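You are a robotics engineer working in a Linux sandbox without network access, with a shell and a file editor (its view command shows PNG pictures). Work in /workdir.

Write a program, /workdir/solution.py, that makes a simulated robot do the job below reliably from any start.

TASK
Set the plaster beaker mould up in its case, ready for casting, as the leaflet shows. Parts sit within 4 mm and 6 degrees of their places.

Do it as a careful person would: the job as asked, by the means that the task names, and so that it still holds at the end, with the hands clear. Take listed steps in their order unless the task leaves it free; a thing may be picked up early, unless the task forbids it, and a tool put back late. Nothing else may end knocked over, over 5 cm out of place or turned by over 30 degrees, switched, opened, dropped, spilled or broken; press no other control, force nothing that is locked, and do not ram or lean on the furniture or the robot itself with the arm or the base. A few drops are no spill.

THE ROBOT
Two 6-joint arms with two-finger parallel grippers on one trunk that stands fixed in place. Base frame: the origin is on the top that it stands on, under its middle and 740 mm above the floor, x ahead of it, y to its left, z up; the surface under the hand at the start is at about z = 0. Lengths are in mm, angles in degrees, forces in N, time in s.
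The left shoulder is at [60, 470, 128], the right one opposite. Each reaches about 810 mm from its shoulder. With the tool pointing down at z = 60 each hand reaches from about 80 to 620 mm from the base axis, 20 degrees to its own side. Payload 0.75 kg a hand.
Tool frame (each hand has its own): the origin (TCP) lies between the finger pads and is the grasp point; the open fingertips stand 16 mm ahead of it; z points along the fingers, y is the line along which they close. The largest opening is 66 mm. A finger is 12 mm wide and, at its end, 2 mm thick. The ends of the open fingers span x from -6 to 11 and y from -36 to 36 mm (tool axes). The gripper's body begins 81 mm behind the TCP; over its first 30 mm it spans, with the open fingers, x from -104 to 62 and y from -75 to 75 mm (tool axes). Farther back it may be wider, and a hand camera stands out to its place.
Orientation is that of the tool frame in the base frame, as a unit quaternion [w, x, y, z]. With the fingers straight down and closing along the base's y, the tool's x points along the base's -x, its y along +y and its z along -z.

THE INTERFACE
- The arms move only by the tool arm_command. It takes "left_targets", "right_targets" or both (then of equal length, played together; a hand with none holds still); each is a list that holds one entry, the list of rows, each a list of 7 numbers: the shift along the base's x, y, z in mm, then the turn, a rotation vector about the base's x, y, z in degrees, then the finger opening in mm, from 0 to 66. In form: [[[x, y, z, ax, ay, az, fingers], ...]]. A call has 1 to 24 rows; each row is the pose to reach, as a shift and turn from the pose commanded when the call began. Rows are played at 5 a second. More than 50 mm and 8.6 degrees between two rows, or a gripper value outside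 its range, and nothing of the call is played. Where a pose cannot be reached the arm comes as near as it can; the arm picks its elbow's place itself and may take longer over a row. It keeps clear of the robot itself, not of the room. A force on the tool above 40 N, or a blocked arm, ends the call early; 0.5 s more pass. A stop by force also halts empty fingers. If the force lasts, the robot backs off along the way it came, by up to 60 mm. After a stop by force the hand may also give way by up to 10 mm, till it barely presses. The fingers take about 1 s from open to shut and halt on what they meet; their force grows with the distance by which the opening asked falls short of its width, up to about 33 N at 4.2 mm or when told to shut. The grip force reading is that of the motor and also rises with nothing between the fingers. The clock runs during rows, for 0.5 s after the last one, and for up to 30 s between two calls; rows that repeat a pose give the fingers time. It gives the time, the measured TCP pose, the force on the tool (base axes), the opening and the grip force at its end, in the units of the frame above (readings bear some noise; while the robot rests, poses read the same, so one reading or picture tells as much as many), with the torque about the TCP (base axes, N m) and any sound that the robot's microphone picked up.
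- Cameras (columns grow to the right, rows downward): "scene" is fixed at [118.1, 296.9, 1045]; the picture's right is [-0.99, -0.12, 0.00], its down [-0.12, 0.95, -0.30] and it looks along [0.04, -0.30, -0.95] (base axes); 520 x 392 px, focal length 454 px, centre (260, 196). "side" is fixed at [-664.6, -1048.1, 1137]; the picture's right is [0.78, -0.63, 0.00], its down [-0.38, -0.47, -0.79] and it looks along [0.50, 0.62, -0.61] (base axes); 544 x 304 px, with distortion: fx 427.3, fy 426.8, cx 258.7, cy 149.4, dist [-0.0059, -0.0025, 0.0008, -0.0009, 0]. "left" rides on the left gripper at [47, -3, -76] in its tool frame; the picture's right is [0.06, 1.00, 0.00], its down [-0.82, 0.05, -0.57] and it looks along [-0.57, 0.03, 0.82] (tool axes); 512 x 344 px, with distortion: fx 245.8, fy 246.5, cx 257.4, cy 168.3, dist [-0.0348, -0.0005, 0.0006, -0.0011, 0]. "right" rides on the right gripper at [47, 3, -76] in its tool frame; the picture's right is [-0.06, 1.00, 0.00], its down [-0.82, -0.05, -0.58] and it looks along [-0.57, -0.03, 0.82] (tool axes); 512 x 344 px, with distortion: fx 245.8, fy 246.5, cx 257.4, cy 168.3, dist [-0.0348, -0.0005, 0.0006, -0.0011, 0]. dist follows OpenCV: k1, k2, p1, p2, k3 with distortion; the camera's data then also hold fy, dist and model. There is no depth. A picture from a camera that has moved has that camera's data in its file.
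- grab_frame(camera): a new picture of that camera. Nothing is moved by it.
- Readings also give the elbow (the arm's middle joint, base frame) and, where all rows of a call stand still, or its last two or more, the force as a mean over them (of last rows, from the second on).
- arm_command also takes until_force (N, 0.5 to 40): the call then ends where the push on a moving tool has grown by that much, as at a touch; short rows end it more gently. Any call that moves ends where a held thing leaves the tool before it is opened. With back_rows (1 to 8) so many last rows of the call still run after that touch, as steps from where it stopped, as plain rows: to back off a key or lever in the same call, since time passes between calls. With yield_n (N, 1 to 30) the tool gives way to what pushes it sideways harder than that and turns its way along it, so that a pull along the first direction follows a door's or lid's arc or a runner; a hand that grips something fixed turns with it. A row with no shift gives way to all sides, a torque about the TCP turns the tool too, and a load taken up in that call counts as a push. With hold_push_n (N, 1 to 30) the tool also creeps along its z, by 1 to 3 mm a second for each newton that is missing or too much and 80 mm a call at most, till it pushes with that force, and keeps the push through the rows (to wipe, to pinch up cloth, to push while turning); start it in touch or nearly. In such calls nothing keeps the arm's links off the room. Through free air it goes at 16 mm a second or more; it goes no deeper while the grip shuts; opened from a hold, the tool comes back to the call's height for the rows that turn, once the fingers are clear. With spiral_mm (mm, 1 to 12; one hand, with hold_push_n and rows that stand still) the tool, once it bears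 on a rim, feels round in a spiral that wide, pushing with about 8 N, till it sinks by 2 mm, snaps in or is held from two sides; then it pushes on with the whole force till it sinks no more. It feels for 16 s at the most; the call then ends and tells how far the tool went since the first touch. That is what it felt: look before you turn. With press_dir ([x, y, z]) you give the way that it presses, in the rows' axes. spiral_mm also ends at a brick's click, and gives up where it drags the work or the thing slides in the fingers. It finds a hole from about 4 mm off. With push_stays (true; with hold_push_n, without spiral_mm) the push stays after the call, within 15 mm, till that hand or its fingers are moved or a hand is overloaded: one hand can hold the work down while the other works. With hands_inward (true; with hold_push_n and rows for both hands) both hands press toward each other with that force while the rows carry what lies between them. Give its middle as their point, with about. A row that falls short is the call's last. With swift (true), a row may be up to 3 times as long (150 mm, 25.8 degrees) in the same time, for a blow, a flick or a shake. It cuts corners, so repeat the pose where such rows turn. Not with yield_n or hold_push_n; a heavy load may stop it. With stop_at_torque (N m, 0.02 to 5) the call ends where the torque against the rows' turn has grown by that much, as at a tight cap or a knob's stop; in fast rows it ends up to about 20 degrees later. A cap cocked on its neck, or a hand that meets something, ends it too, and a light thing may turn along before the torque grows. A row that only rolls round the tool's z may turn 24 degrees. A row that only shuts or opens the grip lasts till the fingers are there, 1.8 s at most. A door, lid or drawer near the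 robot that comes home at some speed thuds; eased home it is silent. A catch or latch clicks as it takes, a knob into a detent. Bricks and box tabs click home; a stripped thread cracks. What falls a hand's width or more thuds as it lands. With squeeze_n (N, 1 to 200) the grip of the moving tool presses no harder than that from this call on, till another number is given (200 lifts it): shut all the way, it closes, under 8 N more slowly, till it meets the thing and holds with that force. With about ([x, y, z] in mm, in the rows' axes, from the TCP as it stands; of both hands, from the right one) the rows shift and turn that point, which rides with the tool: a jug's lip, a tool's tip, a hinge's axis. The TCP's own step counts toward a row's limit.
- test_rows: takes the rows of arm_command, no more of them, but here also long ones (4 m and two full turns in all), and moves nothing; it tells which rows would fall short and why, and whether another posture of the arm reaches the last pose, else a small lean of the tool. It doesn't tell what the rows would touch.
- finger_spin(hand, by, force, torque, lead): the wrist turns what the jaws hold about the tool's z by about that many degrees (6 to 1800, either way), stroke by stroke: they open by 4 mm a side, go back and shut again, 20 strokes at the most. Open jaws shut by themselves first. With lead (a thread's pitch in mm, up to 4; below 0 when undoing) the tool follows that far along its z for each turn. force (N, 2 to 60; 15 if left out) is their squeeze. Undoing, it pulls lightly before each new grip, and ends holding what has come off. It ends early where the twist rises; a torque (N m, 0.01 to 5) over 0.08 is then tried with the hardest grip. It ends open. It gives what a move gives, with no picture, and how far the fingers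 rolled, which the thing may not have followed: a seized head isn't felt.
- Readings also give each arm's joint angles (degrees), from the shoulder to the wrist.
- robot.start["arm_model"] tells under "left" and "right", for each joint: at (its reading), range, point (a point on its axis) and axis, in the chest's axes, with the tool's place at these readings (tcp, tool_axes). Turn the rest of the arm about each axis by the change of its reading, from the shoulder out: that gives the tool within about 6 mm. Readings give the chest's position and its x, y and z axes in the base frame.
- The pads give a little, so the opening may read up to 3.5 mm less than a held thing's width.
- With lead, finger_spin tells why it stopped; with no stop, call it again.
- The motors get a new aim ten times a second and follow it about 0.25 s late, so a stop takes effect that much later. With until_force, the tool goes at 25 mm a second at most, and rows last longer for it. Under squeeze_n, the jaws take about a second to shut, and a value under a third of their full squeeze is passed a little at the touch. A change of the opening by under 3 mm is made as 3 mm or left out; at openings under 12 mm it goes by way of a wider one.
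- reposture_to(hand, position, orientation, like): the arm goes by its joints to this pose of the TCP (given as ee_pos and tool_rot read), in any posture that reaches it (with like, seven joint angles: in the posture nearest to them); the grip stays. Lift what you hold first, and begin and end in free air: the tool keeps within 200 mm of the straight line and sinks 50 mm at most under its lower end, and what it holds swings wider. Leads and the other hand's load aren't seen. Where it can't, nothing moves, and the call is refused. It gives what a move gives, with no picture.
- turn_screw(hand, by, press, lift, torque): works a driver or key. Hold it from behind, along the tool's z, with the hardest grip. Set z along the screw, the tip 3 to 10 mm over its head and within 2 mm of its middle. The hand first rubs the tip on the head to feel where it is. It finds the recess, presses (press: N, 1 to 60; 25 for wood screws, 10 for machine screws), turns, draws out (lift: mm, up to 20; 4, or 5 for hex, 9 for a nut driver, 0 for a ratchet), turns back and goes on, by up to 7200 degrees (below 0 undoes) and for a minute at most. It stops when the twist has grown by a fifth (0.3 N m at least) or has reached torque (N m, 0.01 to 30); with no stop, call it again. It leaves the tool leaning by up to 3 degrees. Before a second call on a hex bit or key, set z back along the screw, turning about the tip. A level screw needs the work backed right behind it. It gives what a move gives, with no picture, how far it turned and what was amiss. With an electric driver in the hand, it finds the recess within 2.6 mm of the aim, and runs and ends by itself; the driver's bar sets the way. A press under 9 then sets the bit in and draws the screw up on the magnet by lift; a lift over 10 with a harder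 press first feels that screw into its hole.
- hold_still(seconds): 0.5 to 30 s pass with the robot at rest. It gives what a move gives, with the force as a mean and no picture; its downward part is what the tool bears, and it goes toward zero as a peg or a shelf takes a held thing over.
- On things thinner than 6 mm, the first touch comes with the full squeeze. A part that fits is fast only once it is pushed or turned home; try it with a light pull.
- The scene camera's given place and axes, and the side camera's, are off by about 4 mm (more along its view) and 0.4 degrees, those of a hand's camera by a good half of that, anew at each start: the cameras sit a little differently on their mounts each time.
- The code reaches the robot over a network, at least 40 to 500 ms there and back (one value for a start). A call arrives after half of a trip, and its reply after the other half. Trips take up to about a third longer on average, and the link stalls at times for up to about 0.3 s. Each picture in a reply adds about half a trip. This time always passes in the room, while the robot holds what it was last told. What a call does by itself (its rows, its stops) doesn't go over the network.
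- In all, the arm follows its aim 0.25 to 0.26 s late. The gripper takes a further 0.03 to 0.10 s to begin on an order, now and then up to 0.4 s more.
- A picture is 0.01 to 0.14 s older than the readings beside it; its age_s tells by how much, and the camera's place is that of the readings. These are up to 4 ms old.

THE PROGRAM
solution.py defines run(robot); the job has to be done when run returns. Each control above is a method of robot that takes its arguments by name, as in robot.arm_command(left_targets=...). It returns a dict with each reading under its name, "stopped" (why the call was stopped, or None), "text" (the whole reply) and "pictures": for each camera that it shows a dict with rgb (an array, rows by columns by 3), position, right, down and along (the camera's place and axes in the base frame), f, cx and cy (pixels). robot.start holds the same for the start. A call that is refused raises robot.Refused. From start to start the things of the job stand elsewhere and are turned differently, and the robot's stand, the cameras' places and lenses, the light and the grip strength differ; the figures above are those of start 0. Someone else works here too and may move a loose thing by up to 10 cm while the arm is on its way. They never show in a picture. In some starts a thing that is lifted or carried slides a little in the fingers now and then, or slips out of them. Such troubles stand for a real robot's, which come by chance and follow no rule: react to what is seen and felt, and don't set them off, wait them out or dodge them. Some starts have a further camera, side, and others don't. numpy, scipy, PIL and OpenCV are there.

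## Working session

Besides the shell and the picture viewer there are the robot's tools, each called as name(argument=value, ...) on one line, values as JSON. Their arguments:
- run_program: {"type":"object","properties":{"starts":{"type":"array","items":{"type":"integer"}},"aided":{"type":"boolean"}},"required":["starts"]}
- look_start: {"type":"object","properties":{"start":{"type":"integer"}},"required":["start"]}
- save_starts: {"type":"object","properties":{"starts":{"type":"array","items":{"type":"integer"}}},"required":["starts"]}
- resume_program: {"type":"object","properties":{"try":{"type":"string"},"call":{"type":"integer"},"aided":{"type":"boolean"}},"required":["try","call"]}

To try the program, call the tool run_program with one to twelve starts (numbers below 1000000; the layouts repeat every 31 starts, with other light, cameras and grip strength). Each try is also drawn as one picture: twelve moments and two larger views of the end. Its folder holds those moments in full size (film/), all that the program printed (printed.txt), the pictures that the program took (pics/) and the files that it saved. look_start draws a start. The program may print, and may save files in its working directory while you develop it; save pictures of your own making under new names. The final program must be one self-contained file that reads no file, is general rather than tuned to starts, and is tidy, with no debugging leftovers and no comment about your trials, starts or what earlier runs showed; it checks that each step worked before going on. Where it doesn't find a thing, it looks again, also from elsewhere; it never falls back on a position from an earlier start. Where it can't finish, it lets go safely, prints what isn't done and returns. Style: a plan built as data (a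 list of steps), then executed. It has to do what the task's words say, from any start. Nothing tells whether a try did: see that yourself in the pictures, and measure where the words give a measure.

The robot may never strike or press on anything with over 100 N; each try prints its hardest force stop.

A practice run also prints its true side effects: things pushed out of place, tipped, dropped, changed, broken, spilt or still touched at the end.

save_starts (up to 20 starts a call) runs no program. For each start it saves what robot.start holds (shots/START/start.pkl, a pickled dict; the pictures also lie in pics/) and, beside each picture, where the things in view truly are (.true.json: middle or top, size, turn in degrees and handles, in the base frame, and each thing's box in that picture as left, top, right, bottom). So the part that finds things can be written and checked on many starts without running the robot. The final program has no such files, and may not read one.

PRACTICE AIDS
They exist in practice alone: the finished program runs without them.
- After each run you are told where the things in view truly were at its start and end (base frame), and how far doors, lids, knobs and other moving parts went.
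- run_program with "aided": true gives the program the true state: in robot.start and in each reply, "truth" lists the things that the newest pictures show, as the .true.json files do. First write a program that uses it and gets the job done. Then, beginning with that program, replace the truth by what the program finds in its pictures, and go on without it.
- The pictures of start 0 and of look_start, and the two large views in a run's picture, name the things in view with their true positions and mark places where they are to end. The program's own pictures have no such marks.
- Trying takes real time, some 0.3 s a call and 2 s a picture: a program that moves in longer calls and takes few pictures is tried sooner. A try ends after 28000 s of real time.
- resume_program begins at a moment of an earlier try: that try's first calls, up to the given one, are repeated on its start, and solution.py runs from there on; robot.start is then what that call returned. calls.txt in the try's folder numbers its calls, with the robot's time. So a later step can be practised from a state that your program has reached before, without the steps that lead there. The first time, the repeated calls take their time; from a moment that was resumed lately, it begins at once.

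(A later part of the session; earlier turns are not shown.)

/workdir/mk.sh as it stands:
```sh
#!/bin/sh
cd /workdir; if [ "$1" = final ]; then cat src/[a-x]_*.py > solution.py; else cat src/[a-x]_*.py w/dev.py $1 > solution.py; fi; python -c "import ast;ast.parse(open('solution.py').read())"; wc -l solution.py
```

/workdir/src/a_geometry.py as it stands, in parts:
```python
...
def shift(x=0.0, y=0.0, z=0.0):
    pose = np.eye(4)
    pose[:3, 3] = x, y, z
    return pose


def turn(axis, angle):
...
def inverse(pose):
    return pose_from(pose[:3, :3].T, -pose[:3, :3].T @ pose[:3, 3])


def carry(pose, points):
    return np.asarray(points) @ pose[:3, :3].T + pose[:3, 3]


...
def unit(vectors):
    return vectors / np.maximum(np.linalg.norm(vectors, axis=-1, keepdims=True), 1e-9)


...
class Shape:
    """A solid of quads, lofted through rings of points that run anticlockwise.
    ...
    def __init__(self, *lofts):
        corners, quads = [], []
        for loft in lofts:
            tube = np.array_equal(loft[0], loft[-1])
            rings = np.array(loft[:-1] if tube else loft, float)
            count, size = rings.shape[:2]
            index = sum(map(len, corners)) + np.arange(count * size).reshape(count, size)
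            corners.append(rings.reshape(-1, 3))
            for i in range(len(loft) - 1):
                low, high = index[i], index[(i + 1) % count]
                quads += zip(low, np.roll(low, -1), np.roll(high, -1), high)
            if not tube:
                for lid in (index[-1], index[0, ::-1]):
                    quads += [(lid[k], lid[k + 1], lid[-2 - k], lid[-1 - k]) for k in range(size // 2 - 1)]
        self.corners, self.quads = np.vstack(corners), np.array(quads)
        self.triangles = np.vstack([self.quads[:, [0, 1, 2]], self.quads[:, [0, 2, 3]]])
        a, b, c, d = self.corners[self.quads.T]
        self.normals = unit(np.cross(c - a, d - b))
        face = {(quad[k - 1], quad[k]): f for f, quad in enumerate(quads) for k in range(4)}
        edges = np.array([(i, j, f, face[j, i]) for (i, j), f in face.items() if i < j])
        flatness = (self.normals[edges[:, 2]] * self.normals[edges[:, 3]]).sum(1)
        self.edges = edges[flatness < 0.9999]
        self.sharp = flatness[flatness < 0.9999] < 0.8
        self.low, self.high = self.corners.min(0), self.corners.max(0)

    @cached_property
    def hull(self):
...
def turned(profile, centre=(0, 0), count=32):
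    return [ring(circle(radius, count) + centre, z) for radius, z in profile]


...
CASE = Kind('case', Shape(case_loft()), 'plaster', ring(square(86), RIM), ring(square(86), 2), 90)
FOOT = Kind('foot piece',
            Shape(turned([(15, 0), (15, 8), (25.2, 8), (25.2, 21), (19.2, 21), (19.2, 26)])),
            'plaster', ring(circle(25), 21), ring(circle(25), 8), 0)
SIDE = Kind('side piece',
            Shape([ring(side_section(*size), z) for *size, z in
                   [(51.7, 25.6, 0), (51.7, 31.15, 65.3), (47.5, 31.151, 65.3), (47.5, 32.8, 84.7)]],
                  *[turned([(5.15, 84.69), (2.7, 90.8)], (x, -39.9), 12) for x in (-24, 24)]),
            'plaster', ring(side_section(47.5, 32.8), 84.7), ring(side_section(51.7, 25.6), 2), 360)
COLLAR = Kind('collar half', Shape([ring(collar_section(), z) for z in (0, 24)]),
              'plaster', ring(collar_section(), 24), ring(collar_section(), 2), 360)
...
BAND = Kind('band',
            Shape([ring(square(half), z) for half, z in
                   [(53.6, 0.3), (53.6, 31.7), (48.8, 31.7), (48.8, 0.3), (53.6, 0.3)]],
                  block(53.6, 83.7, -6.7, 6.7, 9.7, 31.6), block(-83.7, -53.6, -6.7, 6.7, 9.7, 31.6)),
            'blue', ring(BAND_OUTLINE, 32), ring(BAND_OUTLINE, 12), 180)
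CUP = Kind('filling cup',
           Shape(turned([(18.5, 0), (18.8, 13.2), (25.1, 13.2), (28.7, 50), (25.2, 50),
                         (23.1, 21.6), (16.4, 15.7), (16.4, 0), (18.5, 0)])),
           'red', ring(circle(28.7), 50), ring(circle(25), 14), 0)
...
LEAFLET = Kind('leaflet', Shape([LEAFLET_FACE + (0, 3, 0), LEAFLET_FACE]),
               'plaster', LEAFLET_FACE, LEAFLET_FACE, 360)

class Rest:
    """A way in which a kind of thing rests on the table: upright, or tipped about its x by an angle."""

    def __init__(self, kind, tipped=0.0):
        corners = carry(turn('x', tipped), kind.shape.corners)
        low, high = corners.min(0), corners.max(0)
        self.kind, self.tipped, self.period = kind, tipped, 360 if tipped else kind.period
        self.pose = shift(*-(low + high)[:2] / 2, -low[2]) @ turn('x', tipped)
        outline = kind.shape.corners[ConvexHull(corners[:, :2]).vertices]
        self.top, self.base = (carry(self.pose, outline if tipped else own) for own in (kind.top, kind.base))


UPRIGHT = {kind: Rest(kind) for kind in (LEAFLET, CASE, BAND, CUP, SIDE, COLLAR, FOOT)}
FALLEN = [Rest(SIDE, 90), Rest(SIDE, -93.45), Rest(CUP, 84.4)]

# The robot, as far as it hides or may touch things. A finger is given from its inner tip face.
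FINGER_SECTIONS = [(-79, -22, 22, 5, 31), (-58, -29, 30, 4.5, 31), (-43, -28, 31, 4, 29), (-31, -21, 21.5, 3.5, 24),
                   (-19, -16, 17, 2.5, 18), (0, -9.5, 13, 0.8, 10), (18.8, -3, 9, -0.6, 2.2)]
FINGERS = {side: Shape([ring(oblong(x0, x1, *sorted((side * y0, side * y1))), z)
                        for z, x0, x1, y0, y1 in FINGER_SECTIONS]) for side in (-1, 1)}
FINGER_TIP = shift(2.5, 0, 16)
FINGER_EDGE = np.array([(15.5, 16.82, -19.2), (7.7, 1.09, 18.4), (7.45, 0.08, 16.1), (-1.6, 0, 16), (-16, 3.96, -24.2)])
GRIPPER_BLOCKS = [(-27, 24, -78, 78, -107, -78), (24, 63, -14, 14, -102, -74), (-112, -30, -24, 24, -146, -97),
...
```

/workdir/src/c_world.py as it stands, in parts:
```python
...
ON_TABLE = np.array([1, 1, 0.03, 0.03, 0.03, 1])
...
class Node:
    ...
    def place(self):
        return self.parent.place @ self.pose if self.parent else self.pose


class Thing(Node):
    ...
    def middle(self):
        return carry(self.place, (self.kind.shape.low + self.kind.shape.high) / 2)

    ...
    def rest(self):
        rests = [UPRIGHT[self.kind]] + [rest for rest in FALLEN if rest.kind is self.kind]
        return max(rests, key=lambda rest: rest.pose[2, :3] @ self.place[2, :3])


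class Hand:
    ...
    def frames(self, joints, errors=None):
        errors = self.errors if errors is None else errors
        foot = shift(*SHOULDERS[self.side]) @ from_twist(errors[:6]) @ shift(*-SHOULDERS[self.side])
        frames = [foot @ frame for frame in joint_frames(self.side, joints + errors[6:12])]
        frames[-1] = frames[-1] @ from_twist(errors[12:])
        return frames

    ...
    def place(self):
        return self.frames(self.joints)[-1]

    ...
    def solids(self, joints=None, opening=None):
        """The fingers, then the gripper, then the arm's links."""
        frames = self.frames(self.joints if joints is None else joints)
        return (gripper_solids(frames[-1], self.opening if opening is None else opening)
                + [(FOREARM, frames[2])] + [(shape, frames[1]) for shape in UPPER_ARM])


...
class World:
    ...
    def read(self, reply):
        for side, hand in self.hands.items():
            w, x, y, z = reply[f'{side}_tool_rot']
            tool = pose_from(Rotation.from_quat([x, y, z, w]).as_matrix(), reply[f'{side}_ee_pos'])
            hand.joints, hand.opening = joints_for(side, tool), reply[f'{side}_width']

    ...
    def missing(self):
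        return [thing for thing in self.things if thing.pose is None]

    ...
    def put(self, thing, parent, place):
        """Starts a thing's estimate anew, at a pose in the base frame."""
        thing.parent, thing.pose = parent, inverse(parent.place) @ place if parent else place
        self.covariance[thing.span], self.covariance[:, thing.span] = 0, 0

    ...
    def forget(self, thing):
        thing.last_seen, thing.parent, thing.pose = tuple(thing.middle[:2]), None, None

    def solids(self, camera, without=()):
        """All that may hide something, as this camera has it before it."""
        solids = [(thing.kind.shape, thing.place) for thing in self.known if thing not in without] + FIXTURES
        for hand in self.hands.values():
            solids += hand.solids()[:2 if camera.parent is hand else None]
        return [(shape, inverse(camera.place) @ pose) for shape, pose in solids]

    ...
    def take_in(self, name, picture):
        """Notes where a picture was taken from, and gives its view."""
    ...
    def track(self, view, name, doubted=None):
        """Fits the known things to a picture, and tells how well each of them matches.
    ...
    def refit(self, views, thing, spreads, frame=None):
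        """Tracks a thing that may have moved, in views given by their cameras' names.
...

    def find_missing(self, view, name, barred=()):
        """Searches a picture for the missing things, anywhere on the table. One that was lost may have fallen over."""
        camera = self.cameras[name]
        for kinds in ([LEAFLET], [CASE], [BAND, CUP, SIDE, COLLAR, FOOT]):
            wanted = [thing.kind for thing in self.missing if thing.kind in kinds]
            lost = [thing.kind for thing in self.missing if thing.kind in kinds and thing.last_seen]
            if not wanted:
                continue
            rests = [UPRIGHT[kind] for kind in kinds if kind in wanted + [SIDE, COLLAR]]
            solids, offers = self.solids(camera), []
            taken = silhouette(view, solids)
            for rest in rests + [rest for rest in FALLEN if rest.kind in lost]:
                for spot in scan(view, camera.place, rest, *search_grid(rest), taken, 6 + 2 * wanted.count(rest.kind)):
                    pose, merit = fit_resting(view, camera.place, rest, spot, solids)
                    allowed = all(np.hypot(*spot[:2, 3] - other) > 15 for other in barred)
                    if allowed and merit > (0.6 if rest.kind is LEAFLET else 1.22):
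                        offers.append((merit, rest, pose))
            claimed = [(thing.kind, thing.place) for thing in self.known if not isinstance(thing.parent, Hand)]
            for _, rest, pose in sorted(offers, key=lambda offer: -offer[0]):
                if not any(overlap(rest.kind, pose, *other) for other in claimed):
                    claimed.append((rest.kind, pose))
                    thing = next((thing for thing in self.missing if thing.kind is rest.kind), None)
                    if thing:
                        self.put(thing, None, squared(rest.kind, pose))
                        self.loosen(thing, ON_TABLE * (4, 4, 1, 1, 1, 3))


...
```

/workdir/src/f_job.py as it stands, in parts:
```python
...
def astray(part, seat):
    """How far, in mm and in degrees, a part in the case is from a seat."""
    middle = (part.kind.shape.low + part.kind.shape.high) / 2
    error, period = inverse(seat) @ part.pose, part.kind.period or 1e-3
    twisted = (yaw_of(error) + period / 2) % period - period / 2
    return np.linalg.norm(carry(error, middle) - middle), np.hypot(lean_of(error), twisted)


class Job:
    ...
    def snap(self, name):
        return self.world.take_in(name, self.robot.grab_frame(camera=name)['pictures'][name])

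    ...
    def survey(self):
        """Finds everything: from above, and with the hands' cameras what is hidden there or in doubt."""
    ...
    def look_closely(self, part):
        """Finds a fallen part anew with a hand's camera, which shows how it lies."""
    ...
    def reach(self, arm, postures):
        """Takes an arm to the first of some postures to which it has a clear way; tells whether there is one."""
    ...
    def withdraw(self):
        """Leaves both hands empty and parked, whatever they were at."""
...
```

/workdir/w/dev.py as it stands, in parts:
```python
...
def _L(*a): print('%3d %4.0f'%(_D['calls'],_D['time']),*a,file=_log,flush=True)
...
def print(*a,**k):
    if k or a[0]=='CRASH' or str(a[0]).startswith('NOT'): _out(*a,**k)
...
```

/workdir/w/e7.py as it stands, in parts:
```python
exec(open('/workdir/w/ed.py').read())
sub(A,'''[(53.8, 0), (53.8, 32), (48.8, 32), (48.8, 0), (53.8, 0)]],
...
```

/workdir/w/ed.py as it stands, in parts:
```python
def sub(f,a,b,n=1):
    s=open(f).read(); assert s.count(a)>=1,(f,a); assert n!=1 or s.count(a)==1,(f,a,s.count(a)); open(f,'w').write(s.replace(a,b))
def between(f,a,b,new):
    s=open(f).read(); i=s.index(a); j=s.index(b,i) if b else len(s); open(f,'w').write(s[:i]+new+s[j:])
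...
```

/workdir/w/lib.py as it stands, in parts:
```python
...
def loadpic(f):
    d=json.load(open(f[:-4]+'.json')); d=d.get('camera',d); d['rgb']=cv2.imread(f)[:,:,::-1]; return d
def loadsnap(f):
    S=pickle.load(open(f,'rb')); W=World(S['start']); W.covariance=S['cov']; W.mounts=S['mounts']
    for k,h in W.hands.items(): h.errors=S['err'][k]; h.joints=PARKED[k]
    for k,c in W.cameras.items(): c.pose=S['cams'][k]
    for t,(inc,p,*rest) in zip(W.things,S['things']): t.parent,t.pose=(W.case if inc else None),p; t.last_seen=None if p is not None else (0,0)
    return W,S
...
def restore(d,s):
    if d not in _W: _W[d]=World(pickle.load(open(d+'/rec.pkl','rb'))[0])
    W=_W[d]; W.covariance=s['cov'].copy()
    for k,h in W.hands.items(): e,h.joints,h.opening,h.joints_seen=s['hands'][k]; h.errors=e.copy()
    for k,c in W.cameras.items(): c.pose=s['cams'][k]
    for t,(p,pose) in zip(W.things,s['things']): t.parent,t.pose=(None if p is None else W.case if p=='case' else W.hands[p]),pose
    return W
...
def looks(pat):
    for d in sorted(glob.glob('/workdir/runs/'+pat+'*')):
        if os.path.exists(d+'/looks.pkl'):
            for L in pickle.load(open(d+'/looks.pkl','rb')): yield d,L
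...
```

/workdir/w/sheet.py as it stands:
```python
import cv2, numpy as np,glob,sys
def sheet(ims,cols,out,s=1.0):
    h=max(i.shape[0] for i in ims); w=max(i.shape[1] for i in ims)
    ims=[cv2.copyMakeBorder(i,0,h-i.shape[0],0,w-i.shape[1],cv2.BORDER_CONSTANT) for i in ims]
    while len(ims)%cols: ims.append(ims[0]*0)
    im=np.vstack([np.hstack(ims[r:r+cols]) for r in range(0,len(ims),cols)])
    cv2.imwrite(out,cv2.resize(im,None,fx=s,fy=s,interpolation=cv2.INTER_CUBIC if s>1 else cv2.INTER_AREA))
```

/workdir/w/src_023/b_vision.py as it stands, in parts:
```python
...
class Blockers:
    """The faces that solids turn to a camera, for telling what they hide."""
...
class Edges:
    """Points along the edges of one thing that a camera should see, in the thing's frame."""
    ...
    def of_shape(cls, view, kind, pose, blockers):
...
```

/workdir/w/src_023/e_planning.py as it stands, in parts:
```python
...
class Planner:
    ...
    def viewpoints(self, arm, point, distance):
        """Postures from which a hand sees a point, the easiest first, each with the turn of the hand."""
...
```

View /workdir/w/a.png

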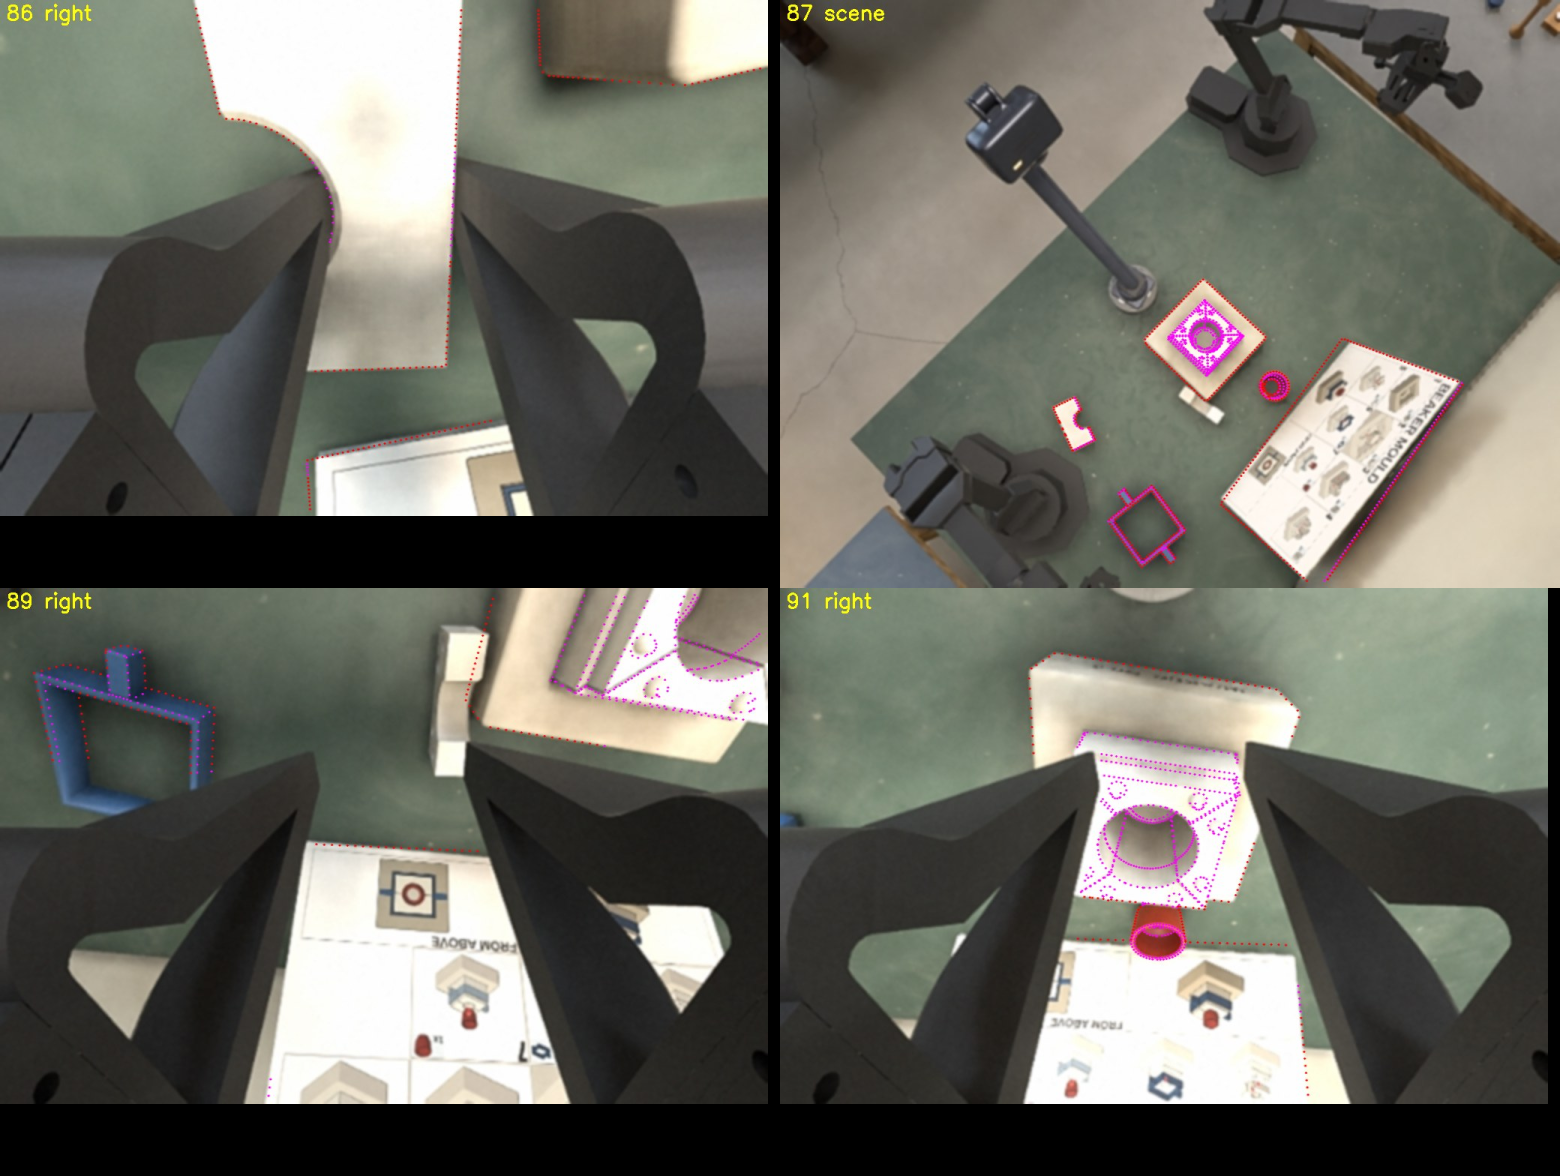

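```bash
cd /workdir && cat > w/slips.py <<'E'
import pickle,glob,sys,numpy as np,os
def things(t):
    if not t: return []
    if isinstance(t,dict): t=t.get('things',[x for v in t.values() if isinstance(v,list) for x in v])
    return t
N={'side piece':'side piece','collar half':'collar half','foot piece':'foot piece','filling cup':'filling cup','band':'mould band'}
n=0
for d in sorted(sum([glob.glob('runs/%s_*'%a) for a in sys.argv[1:]],[])):
    if not os.path.exists(d+'/rec.pkl'): continue
    s,rec=pickle.load(open(d+'/rec.pkl','rb')); n+=1
    for k,(nm,kw,r) in enumerate(rec):
        if 'left the tool' in (r.get('stopped') or ''):
            side='left' if 'left_targets' in kw else 'right'; load=[l for l in r.get('load') or [] if l]
            p=np.array(r[side+'_ee_pos']); p0=np.array(rec[k-2][2].get(side+'_ee_pos',rec[k-1][2].get(side+'_ee_pos',[0,0,0])))
            t=next((things(q.get('truth')) for a,b,q in rec[k:] if a=='grab_frame' and b['camera']=='scene'),[])
            c=[x for x in t if load and x['name']==N[load[0]]]
            c=c and min(c,key=lambda x:np.hypot(*(np.array(x['centre'][:2])-p[:2])))
            print(d[5:],k,load,'from',p0.round(),'at',p.round(),'->',c and (c['centre'],c['tilt']))
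print(n,'runs')
E
python w/slips.py 012 013 014 015 023
```

```text
015_start21 59 ['foot piece'] from [313. 112.  27.] at [313. 111.  53.] -> ([316.0, 121.0, 13.0], 0)
015_start21 77 ['foot piece'] from [310. 111.  52.] at [324.  93. 116.] -> ([317.0, 121.0, 13.0], 0)
015_start21 236 ['side piece'] from [127.   6.  95.] at [128.   6. 232.] -> ([149.0, -113.0, 17.0], 90)
015_start22 117 ['side piece'] from [423. 353.  96.] at [423. 351. 160.] -> ([328.0, 401.0, 15.0], 94)
015_start26 316 ['foot piece'] from [161.  -6.  51.] at [160.  -7. 124.] -> []
023_start22 74 ['side piece'] from [ 85. 148.  92.] at [ 84. 148. 164.] -> ([98.0, 156.0, 46.0], 0)
023_start22 337 ['collar half'] from [ 168. -284.   46.] at [ 166. -283.  114.] -> ([159.0, -285.0, 12.0], 0)
023_start26 271 ['collar half'] from [ 139. -155.   45.] at [ 140. -156.  179.] -> ([167.0, -152.0, 12.0], 0)
023_start40 232 ['collar half'] from [ 258. -176.   45.] at [ 257. -176.  129.] -> ([244.0, -131.0, 24.0], 90)
24 runs
```

```bash
cd /workdir && cat w/x5.py; cat w/pv.py; cat w/lib.py; cat w/ed.py
```

```text
_RESUME='/workdir/runs/015_start21/snap241.pkl'
def _run(robot):
    J=Job(robot); part=J.world.missing[0]; J.candidates=lambda st:[part]
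    J.persist(lambda:J.attempt([s for s in PLAN if s not in J.seated][0]))
exec(open('w/sheet.py').read())
f=sorted(glob.glob('runs/%s*/pics/*%s.png'%(sys.argv[1],sys.argv[2])))[int(sys.argv[3]):int(sys.argv[4])]; print([x[-13:] for x in f])
sheet([cv2.imread(x) for x in f],3,'w/a.png',float(sys.argv[5]) if len(sys.argv)>5 else 0.8)
import os
os.environ['OMP_NUM_THREADS']=os.environ['OPENBLAS_NUM_THREADS']='1'
import pickle,json,time,sys,glob
for f in sorted(glob.glob('/workdir/src/[a-x]_*.py')): exec(compile(open(f).read(),f,'exec'))
exec(open('/workdir/w/sheet.py').read())
cv2.setNumThreads(1)
np.set_printoptions(precision=2,suppress=True,linewidth=220,sign=' ',floatmode='fixed')
K={'side piece':SIDE,'collar half':COLLAR,'foot piece':FOOT,'filling cup':CUP,'mould band':BAND,'mould case':CASE,'leaflet':LEAFLET}
def tp(t): return standing(*t['centre'][:2],t['yaw'])@shift(0,{'side piece':35.,'collar half':23.75}.get(t['name'],0))
def truths(s):
    th={}
    for f in glob.glob(f'/workdir/shots/{s}/pics/*.true.json'):
        for t in json.load(open(f))['things']: th[tuple(t['centre'])]=t
    return list(th.values())
def perr(th,truth):
    c=[t for t in truth if K[t['name']] is th.kind]
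    if not c: return np.array([99.,99])
    mid=th.kind.base.mean(0)*(1,1,0)
    d=[np.linalg.norm(carry(tp(t),mid)[:2]-carry(th.place,mid)[:2]) for t in c]; t=c[int(np.argmin(d))]; p=th.kind.period or 1e-3
    return np.array([min(d),(yaw_of(th.place)-t['yaw']+p/2)%p-p/2])
def loadpic(f):
    d=json.load(open(f[:-4]+'.json')); d=d.get('camera',d); d['rgb']=cv2.imread(f)[:,:,::-1]; return d
def loadsnap(f):
    S=pickle.load(open(f,'rb')); W=World(S['start']); W.covariance=S['cov']; W.mounts=S['mounts']
    for k,h in W.hands.items(): h.errors=S['err'][k]; h.joints=PARKED[k]
    for k,c in W.cameras.items(): c.pose=S['cams'][k]
    for t,(inc,p,*rest) in zip(W.things,S['things']): t.parent,t.pose=(W.case if inc else None),p; t.last_seen=None if p is not None else (0,0)
    return W,S
_W={}
def restore(d,s):
    if d not in _W: _W[d]=World(pickle.load(open(d+'/rec.pkl','rb'))[0])
    W=_W[d]; W.covariance=s['cov'].copy()
    for k,h in W.hands.items(): e,h.joints,h.opening,h.joints_seen=s['hands'][k]; h.errors=e.copy()
    for k,c in W.cameras.items(): c.pose=s['cams'][k]
    for t,(p,pose) in zip(W.things,s['things']): t.parent,t.pose=(None if p is None else W.case if p=='case' else W.hands[p]),pose
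    return W
def tlist(t):
    if not t: return []
    if isinstance(t,dict): t=t.get('things',[x for v in t.values() if isinstance(v,list) for x in v])
    return [x for x in t if x.get('name') in K]
_case={}
def terr(d,W,th,truth):
    T=tlist(truth); c=[t for t in T if K[t['name']] is th.kind]
    for t in T:
        if t['name']=='mould case': _case[d]=t
    if not c or d not in _case: return None
    cs=_case[d]; y=yaw_of(W.case.place); P=standing(*cs['centre'][:2],y+(cs['yaw']-y+45)%90-45)@inverse(W.case.place)@th.place
    m=carry(P,(th.kind.shape.low+th.kind.shape.high)/2); t=min(c,key=lambda t:np.linalg.norm(m-t['centre'])); p=th.kind.period or 1e-3
    return np.r_[(m-t['centre'])@P[:3,:3],(yaw_of(P)-t['yaw']+p/2)%p-p/2]
def looks(pat):
    for d in sorted(glob.glob('/workdir/runs/'+pat+'*')):
        if os.path.exists(d+'/looks.pkl'):
            for L in pickle.load(open(d+'/looks.pkl','rb')): yield d,L
def overlay(W,view,name,s=2):
    cam=W.cameras[name]; im=cv2.resize(np.ascontiguousarray(np.clip(view.rgb[:,:,::-1],0,255)).astype(np.uint8),None,fx=s,fy=s,interpolation=cv2.INTER_CUBIC)
    none=np.zeros(len(W.covariance))
    for th,e in W._sight(view,cam,W.known,none).items():
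        px,_=e.project(W.before(cam,th,none)[0])
        for p,o in zip(px,e.outer): cv2.circle(im,tuple(int(round(v*16)) for v in (p+.5)*s-.5),14,(0,0,255) if o else (255,0,255),-1,cv2.LINE_AA,4)
    return im
def sub(f,a,b,n=1):
    s=open(f).read(); assert s.count(a)>=1,(f,a); assert n!=1 or s.count(a)==1,(f,a,s.count(a)); open(f,'w').write(s.replace(a,b))
def between(f,a,b,new):
    s=open(f).read(); i=s.index(a); j=s.index(b,i) if b else len(s); open(f,'w').write(s[:i]+new+s[j:])
A,B,C,D,P,J=['/workdir/src/'+x for x in('a_geometry.py','b_vision.py','c_world.py','d_motion.py','e_planning.py','f_job.py')]; V='/workdir/w/dev.py'
```

```bash
cd /workdir && cp -r src w/src_023b && cat > w/x6.py <<'E'
_RESUME='/workdir/runs/023_start40/snap238.pkl'
def _run(robot):
    J=Job(robot); W=J.world; part=W.missing[0]; part.last_seen=(257,-176)
    FALLEN.extend([Rest(COLLAR,90),Rest(COLLAR,-90)])
    J.survey(); _L('NOTE',part.rest.tipped,part.middle)
    J.look_closely(part)
    arm=J.arms[1]; n=0
    for arm in J.arms:
      for yaw,joints in J.planner.viewpoints(arm,part.middle,150):
        eye=(arm.hand.frames(joints)[-1]@W.cameras[arm.side].pose)[:3,3]
        d=unit(eye-part.middle)@part.place[:3,2]
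        if abs(d)>0.55 and n<5 and J.reach(arm,[joints]):
            n+=1; _L('NOTE',d); W.track(J.snap(arm.side),arm.side,part)
      J.withdraw(); n=2
E
./mk.sh w/x6.py
```

```text
2044 solution.py
```

resume_program(try="023_start40", call=238, aided=true)

```text
start 40: the program ran to its end; ended at 672 s after 15 calls; force stops 0; side effects: none; picture: runs/024_start40/film.png
truly, at the start (base frame, mm): foot piece middle [79.0, 319.0, 13.0], turned -48.0 degrees; side piece middle [419.0, 213.0, 46.0], turned 70.0 degrees; side piece middle [292.0, 239.0, 46.0], turned 13.0 degrees; side piece middle [114.0, 171.0, 46.0], turned 174.0 degrees; side piece middle [246.0, 144.0, 46.0], turned 168.0 degrees; collar half middle [249.0, -180.0, 12.0], turned 158.0 degrees; collar half middle [43.0, -298.0, 12.0], turned -32.0 degrees; mould band middle [275.0, -389.0, 16.0], turned -21.0 degrees; filling cup middle [350.0, -22.0, 25.0], turned -37.0 degrees; mould case middle [182.0, -14.0, 31.0], turned -102.0 degrees; leaflet middle [505.0, -77.0, 133.0], turned -100.0 degrees
truly, at the end (base frame, mm): foot piece middle [182.0, -15.0, 33.0], turned -153.0 degrees; side piece middle [174.0, -49.0, 74.0], turned -12.0 degrees; side piece middle [147.0, -7.0, 74.0], turned -102.0 degrees; side piece middle [217.0, -23.0, 74.0], turned 78.0 degrees; side piece middle [189.0, 19.0, 74.0], turned 168.0 degrees; collar half middle [244.0, -131.0, 24.0], turned 176.0 degrees; collar half middle [43.0, -298.0, 12.0], turned -32.0 degrees; mould band middle [275.0, -389.0, 16.0], turned -21.0 degrees; filling cup middle [350.0, -22.0, 25.0], turned -37.0 degrees
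```

```bash
cd /workdir && cut -c1-200 runs/024_start40/log.txt; python w/pv.py 024 t 0 9 1.0
```

```text
  4  635   pic1 scene 0.1s ca1:131/80/100
  4  635   find 3.1s missing [] leaflet [498.7 -80.6 -96.4] []
  4  635   pic2 scene 0.1s ca1:130/80/100
  4  635 NOTE -90 [ 249.9 -135.6   23.8]
  7  646   pic3 right 0.1s ca1:55/74/63
  7  646   find 1.8s missing [] leaflet [498.7 -80.6 -96.4] [([505.0, -77.0], -100.0)]
  7  646   pic4 right 0.3s ca1:51/75/76
  9  655 NOTE lies 90 [ 249.7 -135.0   23.7] 176
 11  662 NOTE -0.574703806221883
 12  662   pic5 right 0.2s ca1:59/76/28 co10:245/90/59 | chg [ 0.0  0.0  0.1 -0.0  0.1 -0.0] err [ 0.2  0.2  0.7  0.1] tilt 90
 13  665   slide miss [-0.2 -0.5 -0.5  0.2  0.1  0.0] F [ 2.5  3.5  1.2] w 66.0
 15  672 END
['288_right.png', '293_right.png']
```

View /workdir/w/a.png

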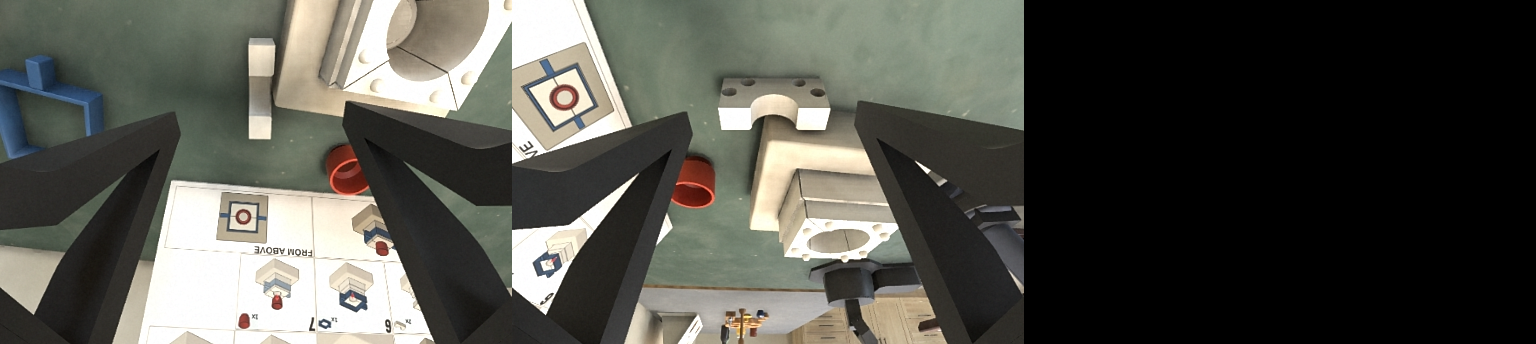

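```bash
cd /workdir && cat > w/e8.py <<'E'
exec(open('/workdir/w/ed.py').read())
between(A,'class Rest:','# The robot, as far','''class Rest:
    """A way in which a kind of thing rests on the table: upright, or tipped by an angle about one of its axes."""

    def __init__(self, kind, tipped=0.0, axis='x'):
        corners = carry(turn(axis, tipped), kind.shape.corners)
        low, high = corners.min(0), corners.max(0)
        self.kind, self.tipped, self.period = kind, tipped, 360 if tipped % 180 else kind.period
        self.pose = shift(*-(low + high)[:2] / 2, -low[2]) @ turn(axis, tipped)
        outline = kind.shape.corners[ConvexHull(corners[:, :2] * (1 + 1e-4 * corners[:, 2:])).vertices]
        self.top, self.base = (carry(self.pose, outline if tipped else own) for own in (kind.top, kind.base))


UPRIGHT = {kind: Rest(kind) for kind in (LEAFLET, CASE, BAND, CUP, SIDE, COLLAR, FOOT)}
FALLEN = [Rest(SIDE, 90), Rest(SIDE, -93.45), Rest(CUP, 84.4), Rest(CUP, 180), Rest(FOOT, 90), Rest(FOOT, 180),
          Rest(COLLAR, 90), Rest(COLLAR, -90), Rest(COLLAR, 90, 'y'), Rest(COLLAR, -90, 'y'), Rest(COLLAR, 180)]

# What tells the underside of a part from its top, where their outlines are alike: a peg, or sockets.
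UNDERSIDES = {FOOT: Shape(turned([(15, -0.1), (15, 0)])),
              COLLAR: Shape(*[turned([(5.8, -0.1), (5.8, 0)], centre, 12)
                              for centre in ((-39.9, -24), (-24, -39.9), (24, -39.9), (39.9, -24))])}

''')
sub(A,'''        corners = carry(turn(axis, tipped), kind.shape.corners)
        low, high = corners.min(0), corners.max(0)
        self.kind, self.tipped, self.period = kind, tipped, 360 if tipped % 180 else kind.period
        self.pose = shift(*-(low + high)[:2] / 2, -low[2]) @ turn(axis, tipped)
''','''        corners = carry(turn(axis, tipped), kind.shape.corners)
        low, high = corners.min(0), corners.max(0)
        self.kind, self.tipped, self.period = kind, tipped, 360 if tipped % 180 else kind.period
        self.pose = shift(*-(low + high)[:2] / 2, -low[2]) @ turn(axis, tipped)
        corners = carry(self.pose, kind.shape.corners)
''')
sub(A,'''        self.low, self.high = self.corners.min(0), self.corners.max(0)
''','''        self.low, self.high = self.corners.min(0), self.corners.max(0)
        self.middle = (self.low + self.high) / 2
''')
sub(C,'carry(self.place, (self.kind.shape.low + self.kind.shape.high) / 2)','carry(self.place, self.kind.shape.middle)')
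sub(J,'middle = (part.kind.shape.low + part.kind.shape.high) / 2','middle = part.kind.shape.middle')
sub(C,'''    def find_missing(self''','''    def mend_way_up(self, view, name, thing):
        """Turns a thing's estimate over if a view shows that its top and underside are mixed up; tells whether so."""
        camera, over = self.cameras[name], thing.place @ shift(z=thing.kind.shape.high[2]) @ turn('y', 180)
        facing = unit(camera.place[:3, 3] - thing.middle) @ thing.place[:3, 2]
        pose = inverse(camera.place) @ (over if facing > 0 else thing.place)
        marks = replace(thing.kind, shape=UNDERSIDES[thing.kind])
        match = Edges.of_shape(view, marks, pose, Blockers(self.solids(camera, [thing]))).match(pose)
        mixed_up = abs(facing) > 0.4 and match.seen and (match.sharp > 0.4) == (facing > 0)
        self.last = facing, match
        if mixed_up:
            self.put(thing, None, over)
        return mixed_up

    def find_missing(self''')
E
python w/e8.py; cat > w/t36.py <<'E'
exec(open('/workdir/w/lib.py').read())
import collections
R=collections.defaultdict(list)
for d,L in looks('023'):
    if not R: print(L.keys()); R['x']=[]
    break
E
python w/t36.py; cat w/rp.py; cat w/t35.py
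```

```text
dict_keys(['what', 'call', 'side', 'part', 'state', 'shots'])
"""replays a run with the source it was made with, and dumps the state before each look at a part"""
import os,sys,glob,pickle,json
os.environ['OMP_NUM_THREADS']=os.environ['OPENBLAS_NUM_THREADS']='1'
for f in sorted(glob.glob(sys.argv[1]+'/[a-x]_*.py')): exec(compile(open(f).read(),f,'exec'))
cv2.setNumThreads(1)
def loadpic(f):
    d=json.load(open(f[:-4]+'.json')); d['rgb']=cv2.imread(f)[:,:,::-1]; return d
def state(W):
    par=lambda t:None if t.parent is None else 'case' if t.parent is W.case else t.parent.side
    return dict(cov=W.covariance.astype(np.float64).copy(),hands={k:(h.errors.copy(),h.joints,h.opening,h.joints_seen) for k,h in W.hands.items()},cams={k:c.pose for k,c in W.cameras.items()},things=[(par(t),t.pose) for t in W.things])
for d in sys.argv[2:]:
    st,rec=pickle.load(open(d+'/rec.pkl','rb')); n=sum(r[0]=='grab_frame' for r in rec); pics=sorted(glob.glob(d+'/pics/*.png'))[-n:]
    class R:
        start=st; Refused=KeyError; i=0; p=0; shots=[]
        def __getattr__(s,name):
            def f(**kw):
                n,_,r=rec[R.i]; assert n==name,(R.i,n,name); R.i+=1
                if n=='grab_frame': r=dict(r,pictures={kw['camera']:loadpic(pics[R.p])}); R.shots.append((kw['camera'],pics[R.p],r.get('truth'))); R.p+=1
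                return r
            return f
    out=[]; old={}
    for nm in('check_held','check_free'):
        old[nm]=getattr(Job,nm)
        def g(J,arm,*a,nm=nm,**k):
            part=arm.load if nm=='check_held' else a[0]; R.shots=[]
            out.append(dict(what=nm,call=R.i,side=arm.side,part=J.world.things.index(part),state=state(J.world),shots=R.shots))
            try: return old[nm](J,arm,*a,**k)
            finally: R.shots=[]
        setattr(Job,nm,g)
    _p=print; print=lambda *a:0
    try: run(R())
    except Exception as e: _p('stopped',repr(e))
    print=_p
    for nm in old: setattr(Job,nm,old[nm])
    print(d,R.i,len(rec),len(out)); pickle.dump(out,open(d+'/looks.pkl','wb'))
exec(open('/workdir/w/lib.py').read())
if len(sys.argv)>3: exec(sys.argv[3])
R={}; t0=time.time()
for d,L in looks(sys.argv[1]):
    W=restore(d,L['state']); th=W.things[L['part']]
    for s in L['shots']: terr(d,W,th,s[2])
    if L['what']!='check_held' or not L['shots'] or th.kind.name[:2] not in sys.argv[2]: continue
    hand=W.hands[L['side']]; sp=np.outer((1,3,7),IN_FINGERS)
    if 'old' in sys.argv[2]:
        (n,f,_),*rest=L['shots']; m=W.refit(W.take_in(n,loadpic(f)),n,th,sp,hand.place@FINGER_TIP)
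        for n,f,_ in rest: W.track(W.take_in(n,loadpic(f)),n,th)
    else:
        m=W.refit({n:W.take_in(n,loadpic(f)) for n,f,_ in L['shots']},th,sp,hand.place@FINGER_TIP)
    e=[x for x in(terr(d,W,th,s[2]) for s in L['shots']) if x is not None]
    if e: R.setdefault((th.kind.name,len(L['shots'])),[]).append((np.linalg.norm(e[0][:3]),m.sharp,d[-2:],L['call']))
for k,v in sorted(R.items()):
    e=np.array([x[0] for x in v]); print(k,len(e),'med %.2f p90 %.2f >2.5: %d'%(np.median(e),np.percentile(e,90),(e>2.5).sum()),'sharp',np.percentile([x[1] for x in v],[0,10,50]),[(x[2],x[3],round(float(x[0]),1)) for x in v if x[0]>3][:8])
print(time.time()-t0)
```

```bash
cd /workdir && cat > w/t36.py <<'E'
exec(open('/workdir/w/lib.py').read())
R={}
for d,L in looks('023'):
    W=restore(d,L['state']); th=W.things[L['part']]
    if L['what']!='check_free' or not L['shots'] or th.kind not in UNDERSIDES or th.parent: continue
    V={n:W.take_in(n,loadpic(f)) for n,f,_ in L['shots']}
    m=W.refit(V,th,[ON_TABLE,4*ON_TABLE])
    if m.good:
        r=W.mend_way_up(V[L['side']],L['side'],th); R.setdefault(th.kind.name,[]).append((W.last[0],W.last[1].samples,W.last[1].sharp))
for k,v in R.items(): print(k,len(v),np.percentile(v,[0,50,90,100],axis=0).T)
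W,S=loadsnap('runs/023_start40/snap238.pkl'); th=W.missing[0]
for f in sorted(glob.glob('runs/024_start40/pics/*.png'))[-3:]:
    n=f.split('_')[-1][:-4]; v=W.take_in(n,loadpic(f))
    if n=='right' and '293' not in f: W.forget(th)
    W.track(v,n); W.find_missing(v,n); W.track(v,n,th); print(f[-13:],th.rest.tipped,th.middle,W.mend_way_up(v,n,th),W.last)
for r in (5,5.4,5.8,6.2,6.6):
    UNDERSIDES[COLLAR]=Shape(*[turned([(r, -0.1), (r, 0)], centre, 12) for centre in ((-39.9, -24), (-24, -39.9), (24, -39.9), (39.9, -24))])
    print(r,W.mend_way_up(v,n,th),W.last)
E
python w/t36.py
```

```text
foot piece 16 [[   0.73    0.95    0.98    0.99]
 [ 103.00  132.00  148.00  151.00]
 [   0.03    0.09    0.15    0.29]]
collar half 43 [[   0.80    0.93    0.98    1.00]
 [ 150.00  191.00  219.80  235.00]
 [   0.01    0.10    0.15    0.17]]
285_scene.png -90 [ 249.94 -135.58   23.75] False (np.float64(-0.04788663244928182), Match(samples=24, sharp=np.float64(0.95), filled=np.float64(0.4498501017689705)))
288_right.png 90 [ 249.67 -135.05   23.75] False (np.float64(-0.020130615561650078), Match(samples=67, sharp=np.float64(0.9304347826086956), filled=np.float64(0.7259201853171638)))
293_right.png 90 [ 249.63 -134.94   23.75] False (np.float64(-0.5756310753570821), Match(samples=93, sharp=np.float64(0.7628205128205128), filled=np.float64(-0.01312436524611444)))
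5 True (np.float64(-0.5756310753570821), Match(samples=80, sharp=np.float64(0.2462686567164179), filled=np.float64(-0.05175566498503791)))
5.4 True (np.float64(0.5756310753570821), Match(samples=87, sharp=np.float64(0.4482758620689655), filled=np.float64(-0.02285185625519732)))
5.8 False (np.float64(-0.5756310753570821), Match(samples=93, sharp=np.float64(0.7628205128205128), filled=np.float64(-0.01312436524611444)))
6.2 False (np.float64(-0.5756310753570821), Match(samples=99, sharp=np.float64(0.9394140588231834), filled=np.float64(-0.0008966837608513523)))
6.6 False (np.float64(-0.5756310753570821), Match(samples=106, sharp=np.float64(0.949438202247191), filled=np.float64(-0.006291208856770497)))
```

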